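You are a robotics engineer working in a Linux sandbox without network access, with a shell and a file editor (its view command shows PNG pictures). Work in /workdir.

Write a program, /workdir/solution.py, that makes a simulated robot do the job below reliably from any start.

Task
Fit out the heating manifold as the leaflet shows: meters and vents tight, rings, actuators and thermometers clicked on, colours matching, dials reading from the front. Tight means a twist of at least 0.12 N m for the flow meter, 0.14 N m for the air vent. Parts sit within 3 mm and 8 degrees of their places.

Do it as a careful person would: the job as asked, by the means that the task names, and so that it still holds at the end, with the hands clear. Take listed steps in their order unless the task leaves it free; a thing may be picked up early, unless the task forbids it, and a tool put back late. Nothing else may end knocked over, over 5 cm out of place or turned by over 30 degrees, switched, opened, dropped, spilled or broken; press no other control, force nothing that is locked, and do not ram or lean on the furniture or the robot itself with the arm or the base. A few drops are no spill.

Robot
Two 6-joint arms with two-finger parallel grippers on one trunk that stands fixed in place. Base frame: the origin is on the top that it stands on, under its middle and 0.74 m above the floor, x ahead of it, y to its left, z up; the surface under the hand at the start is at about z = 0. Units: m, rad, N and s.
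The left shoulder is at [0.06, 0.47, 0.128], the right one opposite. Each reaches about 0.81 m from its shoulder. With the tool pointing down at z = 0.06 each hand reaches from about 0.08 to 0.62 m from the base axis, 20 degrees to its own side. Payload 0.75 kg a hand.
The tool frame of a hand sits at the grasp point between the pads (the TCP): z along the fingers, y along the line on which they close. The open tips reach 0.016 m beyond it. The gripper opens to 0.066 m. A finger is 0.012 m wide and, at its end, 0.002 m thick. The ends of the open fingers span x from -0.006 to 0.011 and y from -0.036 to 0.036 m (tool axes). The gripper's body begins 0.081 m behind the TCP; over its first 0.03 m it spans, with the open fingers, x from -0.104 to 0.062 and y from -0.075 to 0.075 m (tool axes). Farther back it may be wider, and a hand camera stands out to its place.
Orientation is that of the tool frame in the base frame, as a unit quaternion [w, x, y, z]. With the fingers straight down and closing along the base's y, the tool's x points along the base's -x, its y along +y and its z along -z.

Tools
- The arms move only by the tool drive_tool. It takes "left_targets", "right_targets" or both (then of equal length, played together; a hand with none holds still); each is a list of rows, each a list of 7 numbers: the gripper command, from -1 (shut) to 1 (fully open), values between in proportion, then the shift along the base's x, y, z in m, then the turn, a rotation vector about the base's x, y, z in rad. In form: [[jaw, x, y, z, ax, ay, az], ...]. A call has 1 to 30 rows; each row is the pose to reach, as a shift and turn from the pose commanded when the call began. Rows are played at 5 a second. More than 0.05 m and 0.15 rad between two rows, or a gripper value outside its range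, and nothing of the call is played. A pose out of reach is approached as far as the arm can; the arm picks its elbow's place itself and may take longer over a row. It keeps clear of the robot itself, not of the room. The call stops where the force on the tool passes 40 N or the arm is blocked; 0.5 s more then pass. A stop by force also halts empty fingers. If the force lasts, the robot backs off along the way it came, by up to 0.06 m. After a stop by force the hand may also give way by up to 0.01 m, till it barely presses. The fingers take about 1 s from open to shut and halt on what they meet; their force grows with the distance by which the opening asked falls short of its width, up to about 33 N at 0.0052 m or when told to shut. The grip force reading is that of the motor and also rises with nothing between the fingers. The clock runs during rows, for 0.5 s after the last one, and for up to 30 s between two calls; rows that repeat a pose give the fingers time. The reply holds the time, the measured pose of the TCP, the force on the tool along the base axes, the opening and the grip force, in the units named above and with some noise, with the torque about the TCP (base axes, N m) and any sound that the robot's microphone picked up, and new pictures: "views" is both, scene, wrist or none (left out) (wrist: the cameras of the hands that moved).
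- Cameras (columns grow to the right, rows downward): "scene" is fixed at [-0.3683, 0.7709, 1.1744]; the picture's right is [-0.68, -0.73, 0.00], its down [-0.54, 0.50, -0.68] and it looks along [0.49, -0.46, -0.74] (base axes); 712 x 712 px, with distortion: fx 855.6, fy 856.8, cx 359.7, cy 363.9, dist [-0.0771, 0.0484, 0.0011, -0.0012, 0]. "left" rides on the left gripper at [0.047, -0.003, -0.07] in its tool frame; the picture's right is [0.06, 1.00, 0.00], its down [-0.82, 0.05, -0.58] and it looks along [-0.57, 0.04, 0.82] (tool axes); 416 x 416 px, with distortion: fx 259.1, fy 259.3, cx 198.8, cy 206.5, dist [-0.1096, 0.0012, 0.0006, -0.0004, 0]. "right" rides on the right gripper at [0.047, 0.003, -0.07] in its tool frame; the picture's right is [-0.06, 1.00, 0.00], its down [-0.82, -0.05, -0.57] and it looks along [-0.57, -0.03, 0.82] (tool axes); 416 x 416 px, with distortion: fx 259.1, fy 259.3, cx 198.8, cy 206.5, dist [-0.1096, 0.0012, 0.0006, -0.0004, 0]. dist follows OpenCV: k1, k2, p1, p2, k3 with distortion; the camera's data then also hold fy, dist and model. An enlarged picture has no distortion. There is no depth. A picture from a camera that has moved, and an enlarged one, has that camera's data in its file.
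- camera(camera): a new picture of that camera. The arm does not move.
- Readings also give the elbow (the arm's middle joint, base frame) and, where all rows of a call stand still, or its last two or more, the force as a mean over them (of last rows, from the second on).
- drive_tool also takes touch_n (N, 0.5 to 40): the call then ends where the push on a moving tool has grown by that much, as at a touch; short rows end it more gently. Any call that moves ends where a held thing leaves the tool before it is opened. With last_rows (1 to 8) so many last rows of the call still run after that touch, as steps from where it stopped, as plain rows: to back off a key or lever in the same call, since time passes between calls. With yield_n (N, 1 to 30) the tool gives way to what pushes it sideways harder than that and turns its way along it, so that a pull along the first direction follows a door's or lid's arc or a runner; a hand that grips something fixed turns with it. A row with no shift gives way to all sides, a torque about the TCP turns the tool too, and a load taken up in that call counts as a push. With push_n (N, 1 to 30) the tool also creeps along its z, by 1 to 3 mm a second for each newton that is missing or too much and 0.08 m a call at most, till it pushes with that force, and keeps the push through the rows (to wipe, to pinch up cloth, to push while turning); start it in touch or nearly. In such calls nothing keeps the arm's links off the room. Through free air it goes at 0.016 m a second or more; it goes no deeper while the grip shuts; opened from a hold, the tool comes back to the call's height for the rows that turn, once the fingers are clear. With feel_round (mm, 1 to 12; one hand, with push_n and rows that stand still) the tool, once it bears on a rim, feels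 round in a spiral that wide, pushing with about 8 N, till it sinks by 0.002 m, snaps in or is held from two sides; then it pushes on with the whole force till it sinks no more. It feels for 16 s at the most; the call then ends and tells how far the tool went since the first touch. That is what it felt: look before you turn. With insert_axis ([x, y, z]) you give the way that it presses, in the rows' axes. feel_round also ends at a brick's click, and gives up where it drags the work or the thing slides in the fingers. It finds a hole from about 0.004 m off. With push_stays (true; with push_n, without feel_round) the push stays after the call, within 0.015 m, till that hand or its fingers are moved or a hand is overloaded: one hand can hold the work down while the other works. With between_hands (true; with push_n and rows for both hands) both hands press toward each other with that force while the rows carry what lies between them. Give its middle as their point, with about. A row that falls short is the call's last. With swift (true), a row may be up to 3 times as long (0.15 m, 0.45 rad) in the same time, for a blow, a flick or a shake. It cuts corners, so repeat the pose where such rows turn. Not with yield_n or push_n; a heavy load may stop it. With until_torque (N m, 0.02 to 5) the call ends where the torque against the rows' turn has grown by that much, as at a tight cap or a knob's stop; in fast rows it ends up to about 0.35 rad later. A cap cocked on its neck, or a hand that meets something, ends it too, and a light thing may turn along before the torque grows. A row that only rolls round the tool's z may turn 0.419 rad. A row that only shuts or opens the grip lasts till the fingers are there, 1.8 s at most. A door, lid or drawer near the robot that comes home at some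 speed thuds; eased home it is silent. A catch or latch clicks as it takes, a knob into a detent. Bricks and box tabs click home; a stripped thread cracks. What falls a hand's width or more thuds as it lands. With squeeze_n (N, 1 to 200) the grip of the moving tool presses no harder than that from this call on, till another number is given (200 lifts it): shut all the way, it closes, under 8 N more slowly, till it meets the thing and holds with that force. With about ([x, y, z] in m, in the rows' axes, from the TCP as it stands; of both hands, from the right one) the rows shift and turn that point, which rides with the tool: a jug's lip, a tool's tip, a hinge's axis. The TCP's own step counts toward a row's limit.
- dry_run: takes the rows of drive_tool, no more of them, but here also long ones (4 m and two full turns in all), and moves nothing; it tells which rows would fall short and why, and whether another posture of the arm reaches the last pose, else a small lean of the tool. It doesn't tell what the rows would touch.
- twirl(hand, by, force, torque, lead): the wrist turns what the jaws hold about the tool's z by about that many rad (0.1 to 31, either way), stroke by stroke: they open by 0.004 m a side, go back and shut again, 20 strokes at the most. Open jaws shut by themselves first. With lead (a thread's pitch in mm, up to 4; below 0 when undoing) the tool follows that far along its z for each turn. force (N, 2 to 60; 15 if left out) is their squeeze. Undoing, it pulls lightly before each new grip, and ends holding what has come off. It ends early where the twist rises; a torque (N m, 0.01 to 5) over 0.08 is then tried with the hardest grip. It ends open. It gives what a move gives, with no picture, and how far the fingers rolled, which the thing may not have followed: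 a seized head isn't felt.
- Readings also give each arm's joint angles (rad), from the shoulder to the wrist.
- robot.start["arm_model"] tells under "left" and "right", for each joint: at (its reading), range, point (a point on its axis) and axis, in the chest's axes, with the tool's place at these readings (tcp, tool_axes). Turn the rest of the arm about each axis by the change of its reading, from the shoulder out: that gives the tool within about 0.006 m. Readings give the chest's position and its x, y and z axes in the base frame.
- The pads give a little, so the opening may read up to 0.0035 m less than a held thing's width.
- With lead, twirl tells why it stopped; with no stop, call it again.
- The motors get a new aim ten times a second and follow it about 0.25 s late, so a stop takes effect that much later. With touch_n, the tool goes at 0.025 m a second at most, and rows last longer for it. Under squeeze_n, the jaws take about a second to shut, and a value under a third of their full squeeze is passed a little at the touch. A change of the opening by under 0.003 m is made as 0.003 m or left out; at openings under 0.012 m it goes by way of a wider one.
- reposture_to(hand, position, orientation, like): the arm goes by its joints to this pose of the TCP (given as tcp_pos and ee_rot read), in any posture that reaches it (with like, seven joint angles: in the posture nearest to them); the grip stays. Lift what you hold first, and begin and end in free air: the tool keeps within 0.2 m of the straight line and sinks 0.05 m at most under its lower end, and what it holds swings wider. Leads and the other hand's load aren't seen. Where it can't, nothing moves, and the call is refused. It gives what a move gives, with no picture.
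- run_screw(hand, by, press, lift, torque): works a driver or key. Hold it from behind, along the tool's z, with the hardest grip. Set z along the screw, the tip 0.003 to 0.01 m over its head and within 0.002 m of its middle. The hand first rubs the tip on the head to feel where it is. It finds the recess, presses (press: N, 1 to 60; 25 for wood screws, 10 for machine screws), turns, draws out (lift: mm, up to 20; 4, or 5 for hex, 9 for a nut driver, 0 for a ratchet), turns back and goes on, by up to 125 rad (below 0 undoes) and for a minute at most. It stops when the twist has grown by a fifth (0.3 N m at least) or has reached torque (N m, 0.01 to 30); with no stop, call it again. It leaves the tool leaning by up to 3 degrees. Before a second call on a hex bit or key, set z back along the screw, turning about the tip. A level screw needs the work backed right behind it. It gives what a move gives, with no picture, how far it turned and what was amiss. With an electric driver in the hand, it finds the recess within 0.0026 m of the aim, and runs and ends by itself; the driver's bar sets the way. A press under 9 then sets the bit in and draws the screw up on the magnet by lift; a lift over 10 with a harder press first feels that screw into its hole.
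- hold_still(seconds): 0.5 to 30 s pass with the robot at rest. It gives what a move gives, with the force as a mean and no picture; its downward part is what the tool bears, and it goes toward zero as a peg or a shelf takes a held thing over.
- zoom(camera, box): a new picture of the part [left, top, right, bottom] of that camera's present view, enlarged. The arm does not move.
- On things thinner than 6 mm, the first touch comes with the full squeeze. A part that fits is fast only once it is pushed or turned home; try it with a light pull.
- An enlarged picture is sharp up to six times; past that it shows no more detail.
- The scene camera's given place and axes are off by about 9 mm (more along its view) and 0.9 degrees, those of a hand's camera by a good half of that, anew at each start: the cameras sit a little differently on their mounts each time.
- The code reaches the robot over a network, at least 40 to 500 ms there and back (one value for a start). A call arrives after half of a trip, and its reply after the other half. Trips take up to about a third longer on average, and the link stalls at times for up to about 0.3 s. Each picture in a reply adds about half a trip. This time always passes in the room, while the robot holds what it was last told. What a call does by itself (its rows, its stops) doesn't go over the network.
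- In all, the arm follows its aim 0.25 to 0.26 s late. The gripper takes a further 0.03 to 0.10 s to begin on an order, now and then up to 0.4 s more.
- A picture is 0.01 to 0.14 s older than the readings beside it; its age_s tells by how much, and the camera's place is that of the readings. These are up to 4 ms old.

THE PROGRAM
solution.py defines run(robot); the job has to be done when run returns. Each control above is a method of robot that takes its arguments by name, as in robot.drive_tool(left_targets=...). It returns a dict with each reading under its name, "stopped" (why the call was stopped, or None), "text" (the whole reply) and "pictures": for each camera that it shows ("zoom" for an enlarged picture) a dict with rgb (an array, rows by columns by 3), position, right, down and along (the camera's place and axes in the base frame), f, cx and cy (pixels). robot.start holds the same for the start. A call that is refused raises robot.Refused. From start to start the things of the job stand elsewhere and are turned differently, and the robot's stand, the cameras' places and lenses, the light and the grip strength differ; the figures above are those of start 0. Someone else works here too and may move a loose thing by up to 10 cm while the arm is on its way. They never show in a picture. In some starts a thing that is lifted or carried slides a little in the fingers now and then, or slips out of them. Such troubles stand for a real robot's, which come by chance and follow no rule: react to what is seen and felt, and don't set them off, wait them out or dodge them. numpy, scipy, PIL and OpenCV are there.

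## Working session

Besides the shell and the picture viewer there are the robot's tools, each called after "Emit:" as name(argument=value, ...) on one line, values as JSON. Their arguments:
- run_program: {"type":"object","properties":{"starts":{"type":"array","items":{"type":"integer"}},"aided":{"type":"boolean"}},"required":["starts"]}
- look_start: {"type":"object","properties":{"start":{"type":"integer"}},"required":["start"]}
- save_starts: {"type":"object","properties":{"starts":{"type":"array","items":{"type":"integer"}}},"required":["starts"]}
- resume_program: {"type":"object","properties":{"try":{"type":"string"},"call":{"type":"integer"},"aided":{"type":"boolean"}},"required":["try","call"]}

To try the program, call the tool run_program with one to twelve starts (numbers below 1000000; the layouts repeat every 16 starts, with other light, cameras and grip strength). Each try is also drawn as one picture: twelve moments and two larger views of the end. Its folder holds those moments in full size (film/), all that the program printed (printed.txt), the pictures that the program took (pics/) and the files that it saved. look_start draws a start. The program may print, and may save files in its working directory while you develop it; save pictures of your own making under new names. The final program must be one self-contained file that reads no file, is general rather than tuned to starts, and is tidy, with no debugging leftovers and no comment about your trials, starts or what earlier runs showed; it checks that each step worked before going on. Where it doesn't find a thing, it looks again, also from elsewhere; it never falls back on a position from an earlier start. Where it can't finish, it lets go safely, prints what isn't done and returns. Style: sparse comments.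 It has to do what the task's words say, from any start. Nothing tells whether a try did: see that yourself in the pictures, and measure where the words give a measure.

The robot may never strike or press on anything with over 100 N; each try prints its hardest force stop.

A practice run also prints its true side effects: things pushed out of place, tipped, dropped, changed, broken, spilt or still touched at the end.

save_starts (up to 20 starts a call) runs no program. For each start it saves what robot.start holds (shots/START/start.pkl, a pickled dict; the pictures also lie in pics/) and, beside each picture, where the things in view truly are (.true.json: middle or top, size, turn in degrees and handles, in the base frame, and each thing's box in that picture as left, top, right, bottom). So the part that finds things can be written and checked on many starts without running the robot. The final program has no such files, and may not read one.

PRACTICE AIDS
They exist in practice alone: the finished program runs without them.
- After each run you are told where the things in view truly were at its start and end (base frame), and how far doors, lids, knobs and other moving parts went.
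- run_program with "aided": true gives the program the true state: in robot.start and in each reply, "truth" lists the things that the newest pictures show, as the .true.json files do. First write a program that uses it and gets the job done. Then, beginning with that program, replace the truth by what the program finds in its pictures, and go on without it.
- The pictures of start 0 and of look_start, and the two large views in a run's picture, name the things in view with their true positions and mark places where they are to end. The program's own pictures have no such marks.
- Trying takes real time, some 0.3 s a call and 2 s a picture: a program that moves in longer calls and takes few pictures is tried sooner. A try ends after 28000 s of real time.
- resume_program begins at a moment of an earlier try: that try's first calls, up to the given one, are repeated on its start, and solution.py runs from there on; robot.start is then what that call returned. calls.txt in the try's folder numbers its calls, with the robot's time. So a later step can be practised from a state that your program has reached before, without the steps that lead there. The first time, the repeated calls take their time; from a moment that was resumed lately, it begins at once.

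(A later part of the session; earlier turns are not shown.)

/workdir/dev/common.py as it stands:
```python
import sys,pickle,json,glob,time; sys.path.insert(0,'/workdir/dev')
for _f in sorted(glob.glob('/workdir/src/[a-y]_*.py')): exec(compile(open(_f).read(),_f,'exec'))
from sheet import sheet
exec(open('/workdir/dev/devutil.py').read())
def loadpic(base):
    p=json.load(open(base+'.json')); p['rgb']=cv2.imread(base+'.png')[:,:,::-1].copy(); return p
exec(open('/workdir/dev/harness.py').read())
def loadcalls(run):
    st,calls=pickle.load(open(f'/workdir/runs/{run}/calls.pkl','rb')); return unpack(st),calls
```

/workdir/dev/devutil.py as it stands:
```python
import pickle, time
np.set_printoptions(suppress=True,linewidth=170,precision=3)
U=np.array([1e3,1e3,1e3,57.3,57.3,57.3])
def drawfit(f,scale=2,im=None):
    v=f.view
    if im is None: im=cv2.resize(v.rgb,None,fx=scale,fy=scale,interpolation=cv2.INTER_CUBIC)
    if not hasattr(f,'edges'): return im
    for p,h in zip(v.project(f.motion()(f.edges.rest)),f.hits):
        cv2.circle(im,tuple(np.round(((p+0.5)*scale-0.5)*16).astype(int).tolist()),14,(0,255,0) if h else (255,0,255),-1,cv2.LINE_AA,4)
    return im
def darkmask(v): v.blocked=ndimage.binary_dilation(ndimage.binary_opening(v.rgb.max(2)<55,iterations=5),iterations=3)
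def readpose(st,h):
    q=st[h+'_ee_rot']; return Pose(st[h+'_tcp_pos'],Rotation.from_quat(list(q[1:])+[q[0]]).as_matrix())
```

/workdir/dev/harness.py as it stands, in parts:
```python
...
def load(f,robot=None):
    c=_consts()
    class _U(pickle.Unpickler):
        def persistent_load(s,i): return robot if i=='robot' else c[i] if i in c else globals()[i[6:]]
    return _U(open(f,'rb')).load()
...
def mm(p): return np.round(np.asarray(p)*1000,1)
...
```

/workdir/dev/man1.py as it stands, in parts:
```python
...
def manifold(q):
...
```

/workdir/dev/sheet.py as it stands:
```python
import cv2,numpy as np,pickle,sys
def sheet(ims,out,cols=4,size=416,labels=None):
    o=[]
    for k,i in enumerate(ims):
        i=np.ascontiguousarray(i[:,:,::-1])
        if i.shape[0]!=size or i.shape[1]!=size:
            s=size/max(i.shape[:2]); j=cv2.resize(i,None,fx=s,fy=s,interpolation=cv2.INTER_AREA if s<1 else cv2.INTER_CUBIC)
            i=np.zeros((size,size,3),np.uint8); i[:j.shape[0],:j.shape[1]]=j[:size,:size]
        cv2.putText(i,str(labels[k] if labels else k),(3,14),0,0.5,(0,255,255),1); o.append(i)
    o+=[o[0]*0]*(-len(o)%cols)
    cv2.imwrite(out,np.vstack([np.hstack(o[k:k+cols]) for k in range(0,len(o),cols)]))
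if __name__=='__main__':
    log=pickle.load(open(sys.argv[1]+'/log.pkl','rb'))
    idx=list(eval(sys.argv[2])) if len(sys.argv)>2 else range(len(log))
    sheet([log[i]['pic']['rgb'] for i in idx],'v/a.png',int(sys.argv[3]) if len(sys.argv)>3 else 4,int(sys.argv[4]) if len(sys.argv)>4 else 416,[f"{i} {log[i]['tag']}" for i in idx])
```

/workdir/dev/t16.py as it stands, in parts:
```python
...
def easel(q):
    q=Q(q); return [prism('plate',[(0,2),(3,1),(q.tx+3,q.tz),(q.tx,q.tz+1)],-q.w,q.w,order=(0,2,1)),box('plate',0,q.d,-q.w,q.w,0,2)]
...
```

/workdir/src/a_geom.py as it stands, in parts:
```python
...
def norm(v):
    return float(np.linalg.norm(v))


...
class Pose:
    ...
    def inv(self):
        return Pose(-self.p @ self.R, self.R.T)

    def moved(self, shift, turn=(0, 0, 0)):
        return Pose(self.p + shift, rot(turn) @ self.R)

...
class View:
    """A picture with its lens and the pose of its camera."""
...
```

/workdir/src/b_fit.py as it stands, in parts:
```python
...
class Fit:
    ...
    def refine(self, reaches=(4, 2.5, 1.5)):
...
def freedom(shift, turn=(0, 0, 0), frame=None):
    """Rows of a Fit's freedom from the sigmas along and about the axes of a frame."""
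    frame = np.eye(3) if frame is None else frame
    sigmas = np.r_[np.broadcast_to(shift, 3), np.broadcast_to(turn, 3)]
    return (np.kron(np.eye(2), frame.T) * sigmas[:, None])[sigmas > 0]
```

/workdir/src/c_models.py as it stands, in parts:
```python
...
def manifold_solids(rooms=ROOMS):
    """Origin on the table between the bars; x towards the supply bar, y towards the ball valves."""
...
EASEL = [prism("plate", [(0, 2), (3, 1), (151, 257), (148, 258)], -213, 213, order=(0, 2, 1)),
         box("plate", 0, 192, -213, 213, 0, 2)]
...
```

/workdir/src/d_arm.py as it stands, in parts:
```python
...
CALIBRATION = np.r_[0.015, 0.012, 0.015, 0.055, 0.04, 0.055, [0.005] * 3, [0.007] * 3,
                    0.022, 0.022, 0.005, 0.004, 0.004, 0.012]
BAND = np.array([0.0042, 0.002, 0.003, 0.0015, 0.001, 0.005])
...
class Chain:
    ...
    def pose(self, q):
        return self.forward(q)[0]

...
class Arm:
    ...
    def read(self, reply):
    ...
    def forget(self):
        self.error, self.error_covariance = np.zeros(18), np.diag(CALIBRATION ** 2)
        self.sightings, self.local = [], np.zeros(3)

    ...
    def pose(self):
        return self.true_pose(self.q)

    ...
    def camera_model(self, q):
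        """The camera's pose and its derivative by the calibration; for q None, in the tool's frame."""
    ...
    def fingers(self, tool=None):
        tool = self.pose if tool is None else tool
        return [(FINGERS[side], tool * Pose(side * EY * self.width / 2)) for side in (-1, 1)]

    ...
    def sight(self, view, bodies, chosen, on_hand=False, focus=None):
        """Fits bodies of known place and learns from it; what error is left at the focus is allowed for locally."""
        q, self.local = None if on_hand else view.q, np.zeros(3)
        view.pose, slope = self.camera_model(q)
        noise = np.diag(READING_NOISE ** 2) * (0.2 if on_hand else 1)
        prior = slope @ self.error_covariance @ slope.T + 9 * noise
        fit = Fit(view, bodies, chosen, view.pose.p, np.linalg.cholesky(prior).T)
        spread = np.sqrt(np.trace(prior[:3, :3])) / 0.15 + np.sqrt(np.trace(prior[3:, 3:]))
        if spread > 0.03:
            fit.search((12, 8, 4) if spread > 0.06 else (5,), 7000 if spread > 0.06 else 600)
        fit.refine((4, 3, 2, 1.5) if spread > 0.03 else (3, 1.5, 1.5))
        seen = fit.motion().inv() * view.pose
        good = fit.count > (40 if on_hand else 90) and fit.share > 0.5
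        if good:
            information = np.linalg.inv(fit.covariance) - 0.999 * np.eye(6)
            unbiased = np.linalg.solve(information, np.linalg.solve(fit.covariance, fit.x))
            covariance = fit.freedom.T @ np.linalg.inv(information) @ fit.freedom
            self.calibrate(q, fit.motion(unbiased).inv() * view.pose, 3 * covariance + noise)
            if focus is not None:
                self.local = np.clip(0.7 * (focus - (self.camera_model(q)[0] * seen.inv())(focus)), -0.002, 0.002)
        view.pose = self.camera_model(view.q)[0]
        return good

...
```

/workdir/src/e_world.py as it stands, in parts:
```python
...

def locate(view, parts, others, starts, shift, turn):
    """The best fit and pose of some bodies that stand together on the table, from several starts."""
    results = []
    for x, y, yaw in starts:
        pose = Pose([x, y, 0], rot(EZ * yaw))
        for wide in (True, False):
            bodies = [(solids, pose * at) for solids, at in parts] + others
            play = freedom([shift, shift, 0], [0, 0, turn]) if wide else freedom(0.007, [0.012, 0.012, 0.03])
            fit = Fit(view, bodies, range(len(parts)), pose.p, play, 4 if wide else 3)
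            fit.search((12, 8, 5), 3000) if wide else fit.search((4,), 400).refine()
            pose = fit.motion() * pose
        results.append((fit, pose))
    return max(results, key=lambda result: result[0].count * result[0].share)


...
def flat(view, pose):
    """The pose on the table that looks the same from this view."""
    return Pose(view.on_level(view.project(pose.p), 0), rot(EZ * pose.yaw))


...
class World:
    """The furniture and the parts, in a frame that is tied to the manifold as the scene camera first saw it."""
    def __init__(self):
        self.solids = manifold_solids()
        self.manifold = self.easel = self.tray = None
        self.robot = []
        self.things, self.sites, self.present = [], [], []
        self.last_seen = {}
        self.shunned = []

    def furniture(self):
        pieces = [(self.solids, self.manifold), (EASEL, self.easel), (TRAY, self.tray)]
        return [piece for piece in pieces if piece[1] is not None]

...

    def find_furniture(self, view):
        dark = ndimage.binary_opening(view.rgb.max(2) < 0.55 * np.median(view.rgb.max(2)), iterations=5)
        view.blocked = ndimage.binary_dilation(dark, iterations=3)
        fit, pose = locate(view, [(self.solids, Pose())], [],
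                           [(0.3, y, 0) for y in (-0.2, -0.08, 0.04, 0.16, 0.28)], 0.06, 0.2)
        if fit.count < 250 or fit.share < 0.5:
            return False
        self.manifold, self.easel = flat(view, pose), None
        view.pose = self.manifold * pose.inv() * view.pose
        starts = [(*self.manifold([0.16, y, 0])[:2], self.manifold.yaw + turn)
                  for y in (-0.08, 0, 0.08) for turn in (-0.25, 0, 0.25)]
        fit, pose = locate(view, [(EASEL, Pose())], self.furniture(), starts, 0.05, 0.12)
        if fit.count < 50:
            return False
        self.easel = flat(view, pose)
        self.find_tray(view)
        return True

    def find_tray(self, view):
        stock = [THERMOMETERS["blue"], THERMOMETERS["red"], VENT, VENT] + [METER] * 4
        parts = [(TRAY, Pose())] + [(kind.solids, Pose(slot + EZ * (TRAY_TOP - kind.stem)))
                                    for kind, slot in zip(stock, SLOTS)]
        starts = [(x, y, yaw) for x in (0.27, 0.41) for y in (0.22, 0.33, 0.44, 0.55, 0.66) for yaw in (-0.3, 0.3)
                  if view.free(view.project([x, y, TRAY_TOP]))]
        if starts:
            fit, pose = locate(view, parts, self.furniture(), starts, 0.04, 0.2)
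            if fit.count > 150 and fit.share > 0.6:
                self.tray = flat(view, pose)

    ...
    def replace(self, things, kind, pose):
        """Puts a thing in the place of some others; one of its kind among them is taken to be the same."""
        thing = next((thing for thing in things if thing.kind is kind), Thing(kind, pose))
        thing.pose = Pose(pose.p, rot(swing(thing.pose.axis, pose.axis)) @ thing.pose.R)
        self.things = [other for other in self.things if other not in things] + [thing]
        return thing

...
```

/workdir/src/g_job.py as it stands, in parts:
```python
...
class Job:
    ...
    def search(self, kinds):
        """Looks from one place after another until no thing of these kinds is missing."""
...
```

View /workdir/v/a.png

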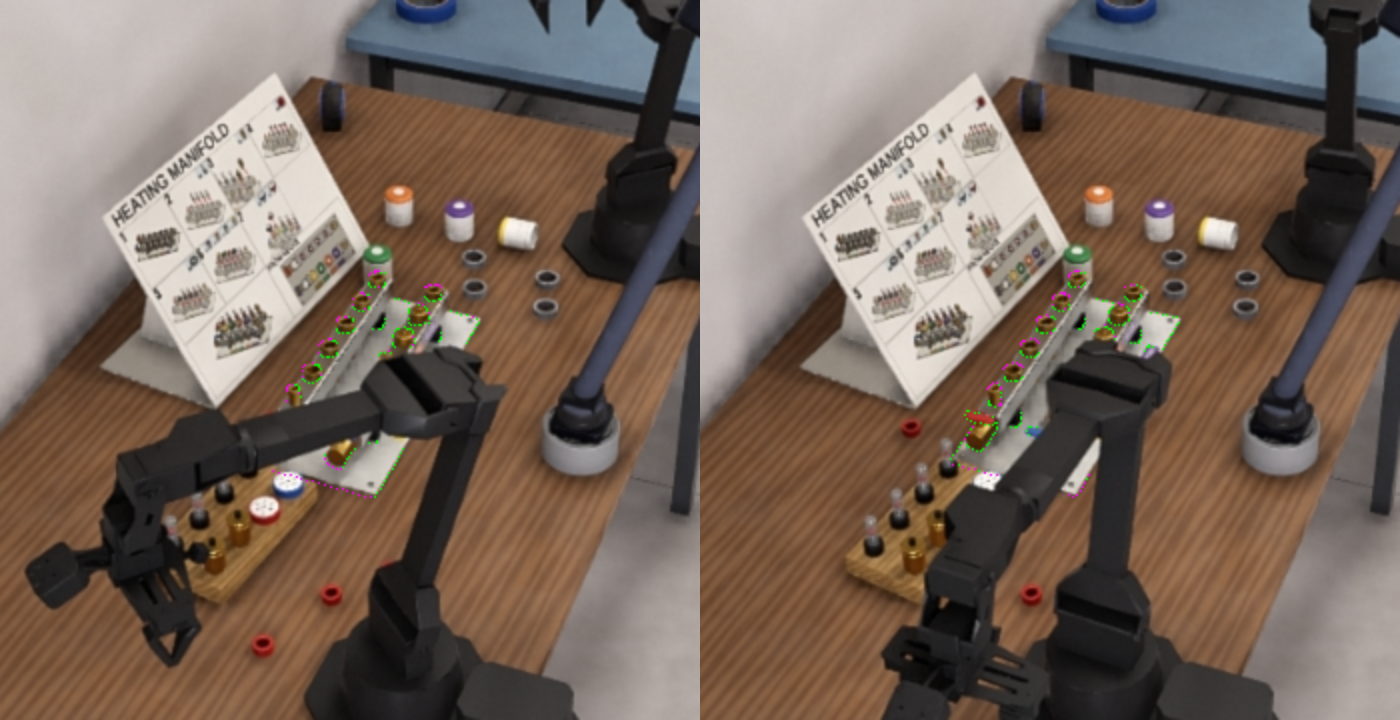

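Emit:
save_starts(starts=[100,101,102,103,104,105,106,107,108,109,110,111,112,113,114,115,116,117,118,119])

```text
shots/100: start.pkl, pics/000_scene.true.json, pics/000_right.true.json, pics/000_left.true.json
shots/101: start.pkl, pics/000_scene.true.json, pics/000_right.true.json, pics/000_left.true.json
shots/102: start.pkl, pics/000_scene.true.json, pics/000_right.true.json, pics/000_left.true.json
shots/103: start.pkl, pics/000_scene.true.json, pics/000_right.true.json, pics/000_left.true.json
shots/104: start.pkl, pics/000_scene.true.json, pics/000_right.true.json, pics/000_left.true.json
shots/105: start.pkl, pics/000_scene.true.json, pics/000_right.true.json, pics/000_left.true.json
shots/106: start.pkl, pics/000_scene.true.json, pics/000_right.true.json, pics/000_left.true.json
shots/107: start.pkl, pics/000_scene.true.json, pics/000_right.true.json, pics/000_left.true.json
shots/108: start.pkl, pics/000_scene.true.json, pics/000_right.true.json, pics/000_left.true.json
shots/109: start.pkl, pics/000_scene.true.json, pics/000_right.true.json, pics/000_left.true.json
shots/110: start.pkl, pics/000_scene.true.json, pics/000_right.true.json, pics/000_left.true.json
shots/111: start.pkl, pics/000_scene.true.json, pics/000_right.true.json, pics/000_left.true.json
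shots/112: start.pkl, pics/000_scene.true.json, pics/000_right.true.json, pics/000_left.true.json
shots/113: start.pkl, pics/000_scene.true.json, pics/000_right.true.json, pics/000_left.true.json
shots/114: start.pkl, pics/000_scene.true.json, pics/000_right.true.json, pics/000_left.true.json
shots/115: start.pkl, pics/000_scene.true.json, pics/000_right.true.json, pics/000_left.true.json
shots/116: start.pkl, pics/000_scene.true.json, pics/000_right.true.json, pics/000_left.true.json
shots/117: start.pkl, pics/000_scene.true.json, pics/000_right.true.json, pics/000_left.true.json
shots/118: start.pkl, pics/000_scene.true.json, pics/000_right.true.json, pics/000_left.true.json
shots/119: start.pkl, pics/000_scene.true.json, pics/000_right.true.json, pics/000_left.true.json
```

```bash
cd /workdir; ls shots | tr '\n' ' '; ls shots/100 shots/100/pics; python -c "
import json;t=json.load(open('shots/100/pics/000_scene.true.json'));print(type(t)); T=t['things'] if isinstance(t,dict) else t; print([x['name'] for x in T]); print(T[0]); print({k:v for k,v in t.items() if k!='things'} if isinstance(t,dict) else '')" | cut -c1-1500
```

```text
0 1 10 100 101 102 103 104 105 106 107 108 109 11 110 111 112 113 114 115 116 117 118 119 12 13 14 15 2 3 4 5 6 7 8 9 shots/100:
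pics
start.pkl

shots/100/pics:
000_left.json
000_left.png
000_left.true.json
000_right.json
000_right.png
000_right.true.json
000_scene.json
000_scene.png
000_scene.true.json
<class 'dict'>
['lock collar', 'lock collar', 'lock collar', 'flow meter', 'valve adapter ring', 'yellow actuator', 'flow meter', 'valve adapter ring', 'green actuator', 'flow meter', 'valve adapter ring', 'orange actuator', 'flow meter', 'valve adapter ring', 'purple actuator', 'air vent']
{'name': 'lock collar', 'centre': [0.173, 0.29, 0.006], 'size': [0.025, 0.025, 0.012], 'yaw': 76.0, 'tilt': 0, 'foot_top_z': [0.0, 0.012], 'box': [236, 420, 248, 433]}
{'time_s': 0.0}
```

Emit:
save_starts(starts=[120,121,122,123,124,125,126,127,128,129,130,131,132,133,134,135,136,137,138,139])

```text
shots/120: start.pkl, pics/000_scene.true.json, pics/000_right.true.json, pics/000_left.true.json
shots/121: start.pkl, pics/000_scene.true.json, pics/000_right.true.json, pics/000_left.true.json
shots/122: start.pkl, pics/000_scene.true.json, pics/000_right.true.json, pics/000_left.true.json
shots/123: start.pkl, pics/000_scene.true.json, pics/000_right.true.json, pics/000_left.true.json
shots/124: start.pkl, pics/000_scene.true.json, pics/000_right.true.json, pics/000_left.true.json
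shots/125: start.pkl, pics/000_scene.true.json, pics/000_right.true.json, pics/000_left.true.json
shots/126: start.pkl, pics/000_scene.true.json, pics/000_right.true.json, pics/000_left.true.json
shots/127: start.pkl, pics/000_scene.true.json, pics/000_right.true.json, pics/000_left.true.json
shots/128: start.pkl, pics/000_scene.true.json, pics/000_right.true.json, pics/000_left.true.json
shots/129: start.pkl, pics/000_scene.true.json, pics/000_right.true.json, pics/000_left.true.json
shots/130: start.pkl, pics/000_scene.true.json, pics/000_right.true.json, pics/000_left.true.json
shots/131: start.pkl, pics/000_scene.true.json, pics/000_right.true.json, pics/000_left.true.json
shots/132: start.pkl, pics/000_scene.true.json, pics/000_right.true.json, pics/000_left.true.json
shots/133: start.pkl, pics/000_scene.true.json, pics/000_right.true.json, pics/000_left.true.json
shots/134: start.pkl, pics/000_scene.true.json, pics/000_right.true.json, pics/000_left.true.json
shots/135: start.pkl, pics/000_scene.true.json, pics/000_right.true.json, pics/000_left.true.json
shots/136: start.pkl, pics/000_scene.true.json, pics/000_right.true.json, pics/000_left.true.json
shots/137: start.pkl, pics/000_scene.true.json, pics/000_right.true.json, pics/000_left.true.json
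shots/138: start.pkl, pics/000_scene.true.json, pics/000_right.true.json, pics/000_left.true.json
shots/139: start.pkl, pics/000_scene.true.json, pics/000_right.true.json, pics/000_left.true.json
```

Emit:
save_starts(starts=[140,141,142,143,144,145,146,147,148,149,150,151,152,153,154,155,156,157,158,159])

```text
shots/140: start.pkl, pics/000_scene.true.json, pics/000_right.true.json, pics/000_left.true.json
shots/141: start.pkl, pics/000_scene.true.json, pics/000_right.true.json, pics/000_left.true.json
shots/142: start.pkl, pics/000_scene.true.json, pics/000_right.true.json, pics/000_left.true.json
shots/143: start.pkl, pics/000_scene.true.json, pics/000_right.true.json, pics/000_left.true.json
shots/144: start.pkl, pics/000_scene.true.json, pics/000_right.true.json, pics/000_left.true.json
shots/145: start.pkl, pics/000_scene.true.json, pics/000_right.true.json, pics/000_left.true.json
shots/146: start.pkl, pics/000_scene.true.json, pics/000_right.true.json, pics/000_left.true.json
shots/147: start.pkl, pics/000_scene.true.json, pics/000_right.true.json, pics/000_left.true.json
shots/148: start.pkl, pics/000_scene.true.json, pics/000_right.true.json, pics/000_left.true.json
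shots/149: start.pkl, pics/000_scene.true.json, pics/000_right.true.json, pics/000_left.true.json
shots/150: start.pkl, pics/000_scene.true.json, pics/000_right.true.json, pics/000_left.true.json
shots/151: start.pkl, pics/000_scene.true.json, pics/000_right.true.json, pics/000_left.true.json
shots/152: start.pkl, pics/000_scene.true.json, pics/000_right.true.json, pics/000_left.true.json
shots/153: start.pkl, pics/000_scene.true.json, pics/000_right.true.json, pics/000_left.true.json
shots/154: start.pkl, pics/000_scene.true.json, pics/000_right.true.json, pics/000_left.true.json
shots/155: start.pkl, pics/000_scene.true.json, pics/000_right.true.json, pics/000_left.true.json
shots/156: start.pkl, pics/000_scene.true.json, pics/000_right.true.json, pics/000_left.true.json
shots/157: start.pkl, pics/000_scene.true.json, pics/000_right.true.json, pics/000_left.true.json
shots/158: start.pkl, pics/000_scene.true.json, pics/000_right.true.json, pics/000_left.true.json
shots/159: start.pkl, pics/000_scene.true.json, pics/000_right.true.json, pics/000_left.true.json
```

Emit:
save_starts(starts=[160,161,162,163,164,165,166,167,168,169,170,171,172,173,174,175,176,177,178,179])

```text
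shots/160: start.pkl, pics/000_scene.true.json, pics/000_right.true.json, pics/000_left.true.json
shots/161: start.pkl, pics/000_scene.true.json, pics/000_right.true.json, pics/000_left.true.json
shots/162: start.pkl, pics/000_scene.true.json, pics/000_right.true.json, pics/000_left.true.json
shots/163: start.pkl, pics/000_scene.true.json, pics/000_right.true.json, pics/000_left.true.json
shots/164: start.pkl, pics/000_scene.true.json, pics/000_right.true.json, pics/000_left.true.json
shots/165: start.pkl, pics/000_scene.true.json, pics/000_right.true.json, pics/000_left.true.json
shots/166: start.pkl, pics/000_scene.true.json, pics/000_right.true.json, pics/000_left.true.json
shots/167: start.pkl, pics/000_scene.true.json, pics/000_right.true.json, pics/000_left.true.json
shots/168: start.pkl, pics/000_scene.true.json, pics/000_right.true.json, pics/000_left.true.json
shots/169: start.pkl, pics/000_scene.true.json, pics/000_right.true.json, pics/000_left.true.json
shots/170: start.pkl, pics/000_scene.true.json, pics/000_right.true.json, pics/000_left.true.json
shots/171: start.pkl, pics/000_scene.true.json, pics/000_right.true.json, pics/000_left.true.json
shots/172: start.pkl, pics/000_scene.true.json, pics/000_right.true.json, pics/000_left.true.json
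shots/173: start.pkl, pics/000_scene.true.json, pics/000_right.true.json, pics/000_left.true.json
shots/174: start.pkl, pics/000_scene.true.json, pics/000_right.true.json, pics/000_left.true.json
shots/175: start.pkl, pics/000_scene.true.json, pics/000_right.true.json, pics/000_left.true.json
shots/176: start.pkl, pics/000_scene.true.json, pics/000_right.true.json, pics/000_left.true.json
shots/177: start.pkl, pics/000_scene.true.json, pics/000_right.true.json, pics/000_left.true.json
shots/178: start.pkl, pics/000_scene.true.json, pics/000_right.true.json, pics/000_left.true.json
shots/179: start.pkl, pics/000_scene.true.json, pics/000_right.true.json, pics/000_left.true.json
```

```bash
cd /workdir; export OMP_NUM_THREADS=1 OPENBLAS_NUM_THREADS=1; cat > dev/k3.py <<'EOF'
exec(open('/workdir/dev/common.py').read())
_loc=locate
def locate(*a):
    f,p=_loc(*a); L.append((f,p)); return f,p
for s in range(100+int(sys.argv[1]),180,2):
    L=[]; v=View(loadpic(f'shots/{s}/pics/000_scene')); w=World(); ok=w.find_furniture(v)
    print('%2d'%(s%16),s,int(ok),v.given.p.round(2),*[f'| {f.count} {f.share:.2f} {mm(flat(v,p).p)[:2].round()} {p.yaw:.2f}' for f,p in L],flush=True)
EOF
sed -i 's/fit.count < 250 or fit.share < 0.5/fit.count < 60 or fit.share < 0.4/' src/e_world.py
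(python dev/k3.py 0 > /tmp/k0 & python dev/k3.py 1 > /tmp/k1; wait); sort /tmp/k0 /tmp/k1
```

```text
 0 112 1 [-0.04 -0.51  0.98] | 619 0.81 [324.  81.] -0.01 | 116 0.55 [480.  90.] 0.26 | 295 0.87 [341. 492.] 0.22
 0 128 1 [ 0.1  -0.55  0.99] | 576 0.82 [306.  80.] 0.00 | 131 0.59 [460.  90.] 0.27 | 253 0.93 [318. 492.] 0.23
 0 144 1 [ 0.17 -0.57  0.98] | 604 0.85 [297.  81.] 0.02 | 142 0.67 [451.  94.] 0.27 | 226 0.87 [303. 493.] 0.24
 0 160 1 [ 0.08 -0.58  0.96] | 615 0.79 [340.  76.] -0.01 | 131 0.57 [496.  83.] 0.26 | 258 0.88 [357. 488.] 0.21
 0 176 1 [ 0.03 -0.55  0.98] | 618 0.85 [315.  74.] -0.00 | 121 0.57 [470.  83.] 0.26 | 306 0.88 [329. 485.] 0.22
 1 113 1 [-0.2  -0.59  0.84] | 555 0.83 [329. -22.] -0.00 | 57 0.35 [497. -77.] 0.15 | 263 0.92 [388. 326.] -0.02
 1 129 0 [-0.31 -1.24  1.26] | 333 0.77 [311. -50.] -0.00 | 47 0.33 [ 476. -105.] 0.14
 1 145 1 [ 0.19 -0.95  0.38] | 514 0.77 [313. -56.] -0.00 | 115 0.50 [ 479. -104.] 0.15 | 162 0.85 [373. 290.] -0.03
 1 161 1 [-0.85  1.02  1.09] | 528 0.74 [322. -23.] -0.00 | 89 0.65 [490. -83.] 0.16 | 186 0.92 [381. 326.] -0.02
 1 177 1 [-0.36 -0.78  1.08] | 635 0.82 [337. -26.] -0.01 | 113 0.53 [505. -82.] 0.14 | 270 0.92 [399. 321.] -0.03
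 2 114 1 [-0.17  0.9   1.13] | 431 0.63 [322.  18.] -0.00 | 89 0.51 [487. -10.] -0.03 | 315 0.93 [393. 392.] -0.02
 2 130 0 [-0.06 -0.54  0.91] | 507 0.80 [327.  23.] 0.01 | 49 0.36 [494.   0.] -0.03
 2 146 1 [-0.55 -0.71  0.97] | 647 0.77 [293.  18.] 0.00 | 95 0.48 [461.  -4.] -0.04 | 330 0.93 [365. 392.] -0.01
 2 162 1 [-0.56  0.89  0.84] | 562 0.72 [313.  40.] 0.01 | 98 0.64 [482.  14.] -0.02 | 265 0.94 [380. 416.] 0.00
 2 178 1 [-0.36 -0.48  1.25] | 605 0.81 [340.  27.] -0.02 | 103 0.50 [505.   1.] -0.06 | 299 0.89 [417. 399.] -0.03
 3 115 1 [-0.16 -0.54  0.91] | 670 0.80 [246.  15.] 0.00 | 140 0.57 [430. -59.] 0.11 | 294 0.92 [296. 366.] 0.10
 3 131 1 [-0.79  1.01  1.27] | 620 0.79 [265.  38.] 0.01 | 59 0.54 [448. -35.] 0.11 | 225 0.90 [314. 390.] 0.10
 3 147 1 [-0.19 -0.52  0.91] | 691 0.83 [254.  -2.] 0.00 | 115 0.48 [438. -76.] 0.11 | 250 0.94 [303. 349.] 0.10
 3 163 1 [-0.23 -0.47  0.92] | 621 0.79 [262.  32.] 0.02 | 128 0.57 [448. -38.] 0.13 | 290 0.86 [306. 385.] 0.11
 3 179 1 [-0.19 -1.01  0.92] | 425 0.82 [253.  30.] 0.01 | 99 0.47 [436. -43.] 0.12 | 289 0.90 [301. 384.] 0.10
 4 100 1 [-0.27  0.02  1.44] | 520 0.80 [318. -43.] -0.00 | 132 0.63 [470.   8.] -0.22 | 294 0.86 [311. 360.] -0.32
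 4 116 1 [-0.15  0.99  1.05] | 301 0.76 [297.  -4.] 0.01 | 126 0.57 [448.  46.] -0.20 | 462 0.96 [284. 398.] -0.31
 4 132 1 [-0.62 -0.74  0.89] | 613 0.77 [303. -49.] 0.01 | 108 0.54 [460.   7.] -0.22 | 280 0.88 [292. 352.] -0.31
 4 148 1 [-0.45  1.28  1.2 ] | 380 0.71 [332. -55.] 0.00 | 90 0.58 [486.  -2.] -0.22 | 342 0.95 [321. 352.] -0.31
 4 164 1 [-0.13  0.97  1.08] | 345 0.77 [291. -68.] -0.01 | 127 0.57 [444. -19.] -0.22 | 453 0.96 [286. 337.] -0.32
 5 101 1 [-0.53 -0.85  1.51] | 466 0.76 [317. -43.] 0.01 | 58 0.38 [ 464. -116.] -0.11 | 300 0.87 [352. 295.] -0.14
 5 117 0 [-0.2  -0.56  0.88] | 480 0.76 [302. -37.] -0.01 | 49 0.37 [ 448. -115.] -0.13
 5 133 1 [-0.27 -0.6   1.28] | 463 0.84 [324. -40.] 0.00 | 135 0.58 [ 470. -115.] -0.12 | 272 0.93 [362. 299.] -0.15
 5 149 0 [-0.54 -0.89  1.47] | 438 0.71 [230. -48.] 0.01 | 47 0.33 [ 373. -118.] -0.10
 5 165 0 [-0.34 -0.8   1.1 ] | 454 0.83 [323. -28.] 0.01 | 43 0.30 [ 469. -103.] -0.09
 6 102 1 [-0.2   0.68  1.08] | 300 0.76 [295. 196.] 0.01 | 64 0.54 [466. 258.] -0.15 | 269 0.88 [279. 539.] 0.16
 6 118 1 [-0.17  0.85  0.97] | 266 0.77 [258. 217.] -0.00 | 98 0.59 [428. 279.] -0.16 | 395 0.97 [247. 562.] 0.14
 6 134 1 [-0.39  1.07  1.17] | 420 0.80 [267. 230.] 0.02 | 114 0.58 [436. 297.] -0.14 | 404 0.93 [248. 575.] 0.16
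 6 150 1 [-0.79 -0.57  0.96] | 460 0.77 [261. 194.] 0.01 | 104 0.46 [434. 261.] -0.16 | 322 0.89 [245. 537.] 0.15
 6 166 1 [-0.5  -0.4   1.34] | 504 0.73 [289. 208.] -0.02 | 127 0.55 [463. 271.] -0.18 | 213 0.70 [282. 553.] 0.14
 7 103 1 [-0.96  1.    1.03] | 547 0.78 [333. -53.] -0.00 | 96 0.48 [518. -26.] 0.10 | 229 0.76 [377. 296.] -0.21
 7 119 1 [-0.37 -0.88  1.1 ] | 613 0.83 [315. -37.] -0.00 | 93 0.47 [498.  -4.] 0.09 | 332 0.95 [358. 312.] -0.20
 7 135 1 [-0.16 -0.49  1.02] | 572 0.79 [310. -32.] 0.00 | 113 0.53 [492.   2.] 0.10 | 235 0.89 [351. 318.] -0.19
 7 151 1 [-0.21  0.65  1.31] | 567 0.75 [305. -26.] -0.02 | 118 0.55 [487.  -0.] 0.09 | 264 0.93 [354. 322.] -0.21
 7 167 1 [ 0.05 -0.98  0.53] | 516 0.70 [305. -48.] -0.00 | 125 0.48 [486. -10.] 0.09 | 147 0.80 [348. 300.] -0.21
 8 104 1 [-0.09 -0.52  0.99] | 712 0.80 [292.  65.] 0.01 | 131 0.56 [424. 159.] 0.02 | 298 0.95 [296. 474.] -0.14
 8 120 1 [-0.43  1.05  0.9 ] | 350 0.62 [318.  71.] 0.02 | 100 0.48 [448. 158.] 0.03 | 424 0.97 [322. 479.] -0.14
 8 136 1 [-0.26 -0.48  0.94] | 830 0.87 [309.  69.] 0.00 | 182 0.59 [442. 162.] 0.00 | 273 0.96 [316. 478.] -0.15
 8 152 1 [-0.18 -0.48  0.99] | 687 0.80 [329.  82.] 0.00 | 156 0.60 [462. 174.] 0.01 | 243 0.97 [337. 490.] -0.16
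 8 168 1 [-0.21 -0.47  0.97] | 714 0.83 [318.  55.] -0.00 | 122 0.54 [451. 146.] -0.00 | 238 0.92 [328. 462.] -0.16
 9 105 1 [-0.11  0.73  0.8 ] | 321 0.77 [321. -50.] -0.01 | 72 0.48 [501. -78.] -0.14 | 328 0.93 [423. 313.] 0.24
 9 121 1 [0.11 0.64 0.94] | 323 0.90 [320. -28.] 0.01 | 80 0.50 [499. -52.] -0.12 | 233 0.92 [415. 338.] 0.26
 9 137 1 [-0.32  0.84  1.12] | 544 0.75 [323. -26.] 0.00 | 107 0.51 [502. -50.] -0.12 | 357 0.93 [420. 340.] 0.26
 9 153 1 [-0.29 -0.95  1.05] | 498 0.77 [294. -33.] 0.01 | 57 0.38 [475. -54.] -0.13 | 319 0.94 [389. 332.] 0.27
 9 169 1 [-0.46  1.17  1.31] | 419 0.72 [303. -20.] 0.00 | 104 0.54 [481. -46.] -0.12 | 310 0.85 [400. 343.] 0.25
10 106 1 [-0.32 -0.79  1.1 ] | 466 0.79 [289.  18.] 0.01 | 83 0.47 [491.  68.] -0.01 | 300 0.90 [363. 422.] 0.07
10 122 1 [-0.37 -0.57  1.24] | 476 0.81 [310.  36.] -0.00 | 74 0.45 [514.  83.] -0.03 | 293 0.85 [389. 439.] 0.05
10 138 1 [-0.27 -0.73  1.18] | 424 0.79 [352.  48.] -0.01 | 91 0.50 [558.  92.] -0.04 | 306 0.90 [437. 450.] 0.04
10 154 1 [-0.31 -0.45  0.88] | 520 0.77 [309.   7.] 0.00 | 72 0.48 [514.  55.] -0.02 | 253 0.87 [385. 409.] 0.06
10 170 1 [-0.27  0.95  1.06] | 473 0.76 [351. -27.] -0.01 | 121 0.51 [556.  14.] -0.02 | 319 0.96 [433. 377.] 0.04
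11 107 1 [-0.13 -0.23  1.45] | 535 0.85 [304.  23.] -0.01 | 155 0.62 [482.  74.] 0.00 | 299 0.89 [330. 398.] -0.18
11 123 1 [-0.49 -0.76  0.94] | 689 0.77 [312.  29.] 0.01 | 92 0.52 [491.  84.] 0.01 | 308 0.90 [330. 403.] -0.16
11 139 1 [ 0.03 -0.74  0.72] | 203 0.58 [294.  -6.] 0.02 | 147 0.51 [472.  55.] 0.03 | 156 0.83 [309. 372.] -0.15
11 155 1 [-0.02 -0.67  0.8 ] | 270 0.78 [330.   8.] -0.00 | 118 0.51 [510.  63.] 0.01 | 269 0.95 [353. 384.] -0.18
11 171 1 [-0.11 -0.61  1.29] | 418 0.80 [322.  28.] 0.00 | 110 0.55 [501.  84.] 0.02 | 298 0.89 [342. 403.] -0.16
12 108 1 [-0.38 -0.55  0.81] | 783 0.83 [322.  -8.] 0.00 | 72 0.46 [443.  57.] 0.02 | 332 0.91 [310. 349.] 0.13
12 124 1 [-0.26 -0.46  0.96] | 581 0.81 [309. -48.] -0.00 | 114 0.57 [427.  17.] 0.00 | 248 0.85 [298. 309.] 0.12
12 140 1 [-0.05  0.04  1.18] | 450 0.87 [298. -48.] -0.00 | 100 0.57 [415.  15.] 0.01 | 297 0.85 [286. 309.] 0.12
12 156 1 [-0.35 -0.68  0.68] | 639 0.80 [311. -29.] 0.01 | 51 0.40 [430.  35.] 0.03 | 368 0.93 [295. 326.] 0.13
12 172 1 [-0.17 -0.61  0.9 ] | 590 0.83 [300. -24.] -0.00 | 124 0.60 [417.  41.] 0.00 | 284 0.91 [288. 332.] 0.12
13 109 1 [-0.74  1.28  1.08] | 389 0.79 [304.  96.] 0.00 | 76 0.57 [500.  83.] -0.05 | 369 0.91 [297. 475.] -0.06
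13 125 1 [-0.13  0.72  0.94] | 458 0.65 [326.  73.] 0.01 | 111 0.51 [522.  61.] -0.04 | 291 0.92 [316. 455.] -0.06
13 141 1 [-0.18 -0.93  0.93] | 495 0.83 [308.  70.] 0.01 | 128 0.50 [504.  63.] -0.05 | 304 0.93 [297. 450.] -0.05
13 157 1 [-0.37 -0.52  0.78] | 748 0.81 [310.  40.] -0.01 | 137 0.51 [506.  28.] -0.07 | 292 0.93 [307. 419.] -0.08
13 173 1 [-0.08  1.04  1.14] | 355 0.69 [308.  65.] -0.01 | 80 0.43 [503.  50.] -0.06 | 442 0.95 [306. 445.] -0.08
14 110 1 [-0.16 -1.4   1.1 ] | 317 0.68 [312. -31.] 0.00 | 124 0.57 [ 446. -109.] 0.10 | 127 0.78 [449. 330.] -0.05
14 126 1 [-0.1  -0.96  1.03] | 315 0.79 [316. -28.] 0.00 | 89 0.45 [ 452. -108.] 0.11 | 115 0.93 [454. 331.] -0.07
14 142 0 [-0.15 -0.91  1.06] | 422 0.83 [307. -46.] -0.01 | 16 0.13 [ 427. -135.] 0.18
14 158 1 [-0.22 -0.72  1.19] | 465 0.84 [301. -40.] 0.00 | 87 0.48 [ 436. -120.] 0.10 | 181 0.88 [440. 318.] -0.08
14 174 1 [-0.43  0.95  0.72] | 594 0.84 [311. -50.] -0.01 | 83 0.64 [ 450. -137.] 0.09 | 346 0.94 [457. 308.] -0.10
15 111 1 [ 0.01 -0.59  0.96] | 634 0.79 [318.  82.] 0.01 | 134 0.57 [465.  10.] 0.19 | 266 0.89 [318. 451.] -0.61
15 127 1 [-0.88  0.95  1.3 ] | 506 0.72 [316.  67.] -0.01 | 81 0.41 [466. -14.] 0.18 | 275 0.86 [323. 438.] -0.63
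15 143 1 [-0.36  0.87  1.18] | 476 0.68 [328.  49.] -0.01 | 96 0.52 [476. -31.] 0.17 | 432 0.94 [336. 420.] -0.63
15 159 1 [-0.4   0.93  1.1 ] | 342 0.75 [309.  84.] 0.00 | 59 0.50 [455.   6.] 0.19 | 350 0.90 [314. 453.] -0.62
15 175 1 [-0.55  0.91  0.99] | 405 0.64 [309.  55.] -0.02 | 79 0.48 [458. -24.] 0.15 | 340 0.93 [321. 426.] -0.64
```

```bash
cd /workdir; export OMP_NUM_THREADS=1 OPENBLAS_NUM_THREADS=1; cat > dev/k4.py <<'EOF'
exec(open('/workdir/dev/common.py').read())
import os,copy
class Replay: pass
rng=np.random.default_rng(int(sys.argv[1]))
for r in sorted(glob.glob('runs/029_start*')+glob.glob('runs/027_start*'))[int(sys.argv[1])::2]:
    vs=sorted(int(os.path.basename(f)[:-4]) for f in glob.glob(r+'/v/*.pkl') if os.path.basename(f)[:-4].isdigit())
    if not vs: continue
    job=load(sorted(glob.glob(r+'/ck_*.pkl'),key=lambda f:int(f.split('_')[-1][:-4]))[0])
    w,view,hand=load(f'{r}/v/{vs[0]}.pkl'); arm=job.arms[1]; good=copy.copy(arm); good.local=np.zeros(3); cam=good.camera_model(view.q)[0]; base=good.error[12:15].copy()
    out=[]
    for d in (0.0,0.04,0.06,0.06,0.08,0.08,0.1,0.1):
        a=rng.uniform(0,7); sh=np.array([np.cos(a),np.sin(a),0])*d-base*(1,1,0)
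        arm.forget(); arm.width=0.066; arm.q=view.q
        arm.sight(view,arm.fingers(Pose()),[0,1],on_hand=True)
        fur=[(manifold_solids() if k==0 else s,p.moved(sh)) for k,(s,p) in enumerate(w.furniture())]
        ok=arm.sight(view,fur+arm.fingers(),[0])
        err=norm(view.pose.p-sh-cam.p)
        out.append('ok ' if ok and err<0.006 else 'BAD' if ok else '-  ')
    print(r,mm(base),*out,flush=True)
EOF
(python dev/k4.py 0 > /tmp/k0 2>&1 & python dev/k4.py 1 > /tmp/k1 2>&1; wait); sort /tmp/k0 /tmp/k1
```

```text
runs/027_start0 [  8.4 -13.9   1.2] ok  ok  ok  ok  ok  ok  ok  ok 
runs/027_start1 [-18.2 -17.6   1.1] ok  ok  ok  ok  ok  ok  ok  ok 
runs/027_start10 [-44.1  40.2   0.6] ok  ok  ok  ok  ok  ok  ok  ok 
runs/027_start12 [ 5.4 23.1  0.4] ok  ok  ok  ok  ok  ok  ok  ok 
runs/027_start13 [-0.5 -8.3  1.6] ok  ok  ok  ok  ok  ok  -   -  
runs/027_start14 [-17.  -16.9   0.8] ok  ok  ok  ok  ok  ok  ok  BAD
runs/027_start2 [ 3.  10.2  3.2] ok  ok  ok  ok  ok  ok  ok  ok 
runs/027_start4 [-19.9 -11.2   1.9] ok  ok  ok  ok  ok  ok  ok  ok 
runs/027_start5 [16.8  3.1  1.3] ok  ok  ok  ok  ok  ok  ok  ok 
runs/027_start7 [ 2.9 25.7  0.1] ok  ok  ok  ok  ok  ok  ok  -  
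runs/027_start8 [ 1.7 -5.   1.5] ok  ok  ok  ok  ok  ok  ok  ok 
runs/027_start9 [ 10.6 -18.9   1.3] ok  ok  ok  ok  ok  ok  ok  ok 
runs/029_start18 [-14.5  14.2   1.8] ok  ok  ok  ok  ok  ok  ok  -  
runs/029_start19 [  0.8 -11.6   1.5] ok  ok  ok  ok  ok  ok  -   -  
runs/029_start20 [-13.9   6.5   1.3] ok  ok  ok  ok  ok  ok  ok  ok 
runs/029_start22 [  3.8 -14.8   2.3] ok  ok  ok  ok  ok  ok  ok  ok 
runs/029_start23 [ 12.1 -25.7   0.1] ok  ok  ok  ok  ok  ok  ok  ok 
runs/029_start25 [-17.4  21.4   0.5] ok  ok  ok  ok  ok  ok  ok  ok 
runs/029_start26 [40.4  4.8  0.9] ok  ok  ok  ok  ok  ok  -   ok 
runs/029_start27 [-32.1   5.9   1.3] ok  ok  ok  ok  ok  ok  ok  ok 
runs/029_start28 [-50.3   7.1   1. ] ok  ok  ok  ok  ok  ok  ok  ok 
runs/029_start30 [ 0.8 11.   1.2] ok  ok  ok  ok  ok  ok  -   -  
runs/029_start31 [-9.9  2.5  0.7] ok  ok  ok  ok  ok  ok  ok  -  
```

```bash
cd /workdir; export OMP_NUM_THREADS=1 OPENBLAS_NUM_THREADS=1; python - <<'EOF'
def sub(f,a,b,n=1):
    s=open('src/'+f).read(); assert s.count(a)==n,(f,a,s.count(a)); open('src/'+f,'w').write(s.replace(a,b))
sub('d_arm.py','0.022, 0.022, 0.005,','0.03, 0.03, 0.005,')
sub('d_arm.py','7000 if spread','9000 if spread')
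s=open('src/e_world.py').read()
a=s.index('    def find_furniture'); b=s.index('    def find_tray')
s=s[:a]+'''    def find_furniture(self, view, doubt):
        """Looks for the manifold and what stands round it; doubt is how far off the camera's axes may be."""
        dark = ndimage.binary_opening(view.rgb.max(2) < 0.55 * np.median(view.rgb.max(2)), iterations=5)
        view.blocked = ndimage.binary_dilation(dark, iterations=3)
        starts = [(0.3, y, 0) for y in (-0.2, -0.08, 0.04, 0.16, 0.28)]
        fit, pose = locate(view, [(self.solids, Pose())], [], starts, 0.06, 0.2, doubt)
        if fit.count > 110 and fit.share > 0.52:
            self.manifold = self.manifold or flat(view, pose)
            view.pose = self.manifold * pose.inv() * view.pose
            self.find_easel(view, [])
            self.find_tray(view)

    def find_easel(self, view, hand):
        starts = [(*self.manifold([0.16, y, 0])[:2], self.manifold.yaw + turn)
                  for y in (-0.08, 0, 0.08) for turn in (-0.25, 0, 0.25)]
        fit, pose = locate(view, [(EASEL, Pose())], self.furniture()[:1] + hand, starts, 0.05, 0.12)
        if fit.count * fit.share >= self.easel_proof:
            self.easel, self.easel_proof = flat(view, pose), fit.count * fit.share

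'''+s[b:]
open('src/e_world.py','w').write(s)
sub('e_world.py','def locate(view, parts, others, starts, shift, turn):','def locate(view, parts, others, starts, shift, turn, doubt=0.012):')
sub('e_world.py','freedom(0.007, [0.012, 0.012, 0.03])','freedom(0.007, [doubt, doubt, 0.03])')
sub('e_world.py','fit.search((4,), 400).refine()\n            pose','fit.search((8, 4), 600).refine()\n            pose')
sub('e_world.py','''        self.robot = []
''','''        self.easel_proof = 0
        self.robot = []
''')
EOF
cat > dev/k5.py <<'EOF'
exec(open('/workdir/dev/common.py').read())
import os
_loc=locate
def locate(*a):
    f,p=_loc(*a); L.append((f,p)); return f,p
for r in sorted(glob.glob('runs/029_start*')+glob.glob('runs/027_start*'))[int(sys.argv[1])::2]:
    vs=sorted(int(os.path.basename(f)[:-4]) for f in glob.glob(r+'/v/*.pkl') if os.path.basename(f)[:-4].isdigit())
    if not vs: continue
    w0,view,hand=load(f'{r}/v/{vs[0]}.pkl'); w1=load(f'{r}/v/{vs[14]}.pkl')[0]
    L=[]; w=World(); w.manifold=w0.manifold; es=[]
    for k in (0,1,3,7,8,10):
        _,v,h=load(f'{r}/v/{vs[k]}.pkl'); w.easel_proof=0; w.find_easel(v,h); es.append(f'{w.easel_proof:.0f}:{norm(w.easel.p-w1.easel.p)*1000:.0f}')
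    L=[]; w=World(); view.pose=view.given; w.find_furniture(view,0.05)
    print(r[5:],*es,*[f'| {f.count} {f.share:.2f} {mm(flat(view,p).p-q.p)[:2].round()} {p.yaw-q.yaw:.2f}' for (f,p),q in zip(L[:2],(w1.manifold,w1.easel))],flush=True)
EOF
(python dev/k5.py 0 > /tmp/k0 2>&1 & python dev/k5.py 1 > /tmp/k1 2>&1; wait); sort /tmp/k0 /tmp/k1
```

```text
027_start0 87:4 61:4 78:5 89:1 75:1 84:4 | 655 0.87 [-26.  14.] 0.05 | 121 0.70 [-28.  26.] 0.04
027_start1 73:5 59:5 54:4 82:0 83:2 81:1 | 747 0.84 [ 2. 19.] -0.01 | 101 0.70 [ 2. 24.] -0.01
027_start10 52:5 44:4 60:7 63:1 67:5 52:0 | 806 0.88 [ 24. -37.] -0.03 | 78 0.66 [ 25. -39.] -0.04
027_start12 102:3 143:4 65:5 106:1 105:1 90:3 | 741 0.83 [ 16. -36.] -0.04 | 130 0.67 [ 18. -38.] -0.04
027_start13 52:2 45:61 49:4 70:1 65:14 59:4 | 822 0.87 [40. -0.] -0.10 | 68 0.74 [ 39. -16.] -0.10
027_start14 87:5 46:4 66:6 95:1 115:2 75:1 | 772 0.88 [ 4. 38.] 0.04 | 107 0.79 [ 6. 48.] 0.04
027_start2 72:4 43:50 67:5 117:2 71:3 74:3 | 794 0.86 [  7. -26.] -0.02 | 94 0.75 [  8. -25.] -0.02
027_start4 95:4 81:6 77:3 80:5 94:8 69:1 | 863 0.84 [24. 12.] 0.00 | 109 0.80 [24. 16.] -0.00
027_start5 83:3 40:5 55:5 69:1 65:1 47:3 | 673 0.89 [-26.  18.] 0.04 | 110 0.71 [-23.  27.] 0.04
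027_start7 77:5 66:5 66:6 81:2 72:12 61:1 | 700 0.87 [-13. -21.] 0.02 | 105 0.73 [-16. -13.] 0.02
027_start8 95:2 40:2 72:3 77:1 76:2 69:3 | 780 0.85 [-10.   5.] -0.09 | 130 0.67 [-2. -4.] -0.09
027_start9 84:5 51:43 57:7 83:1 89:5 70:1 | 696 0.87 [11. 10.] -0.06 | 110 0.76 [8. 4.] -0.06
029_start18 68:3 51:64 64:4 85:1 75:3 72:2 | 857 0.88 [ 27. -18.] -0.02 | 88 0.77 [ 28. -20.] -0.02
029_start19 62:1 45:12 49:5 96:2 80:4 71:2 | 709 0.87 [  6. -17.] -0.06 | 83 0.67 [  0. -28.] -0.06
029_start20 88:5 77:4 74:6 68:7 91:4 58:1 | 863 0.88 [ 29. -14.] -0.02 | 106 0.82 [ 30. -13.] -0.02
029_start22 60:3 28:4 76:4 68:0 66:33 54:1 | 609 0.81 [-30.  -3.] 0.01 | 75 0.77 [-30.  -3.] 0.01
029_start23 67:4 62:6 64:7 78:1 74:2 61:1 | 646 0.87 [-26.  29.] 0.02 | 91 0.71 [-28.  37.] 0.03
029_start25 57:6 45:47 54:7 73:1 91:5 68:2 | 875 0.90 [ 27. -29.] -0.05 | 79 0.71 [ 24. -32.] -0.05
029_start26 91:5 36:6 52:7 90:2 71:5 59:1 | 587 0.88 [-62.  -1.] -0.04 | 132 0.68 [-62.  -4.] -0.04
029_start27 72:3 48:3 70:4 66:1 69:0 72:3 | 839 0.85 [ 50. -33.] -0.07 | 87 0.81 [ 53. -41.] -0.07
029_start28 97:4 135:4 64:3 84:2 92:4 77:3 | 747 0.85 [ 67. -19.] -0.03 | 107 0.80 [ 70. -19.] -0.03
029_start30 79:5 62:2 61:5 78:1 115:1 77:0 | 784 0.90 [-6. -7.] 0.02 | 106 0.73 [-4. -9.] 0.02
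029_start31 66:5 45:5 61:4 98:2 74:1 67:3 | 793 0.89 [ 10. -20.] 0.05 | 97 0.67 [ 14. -10.] 0.05
```

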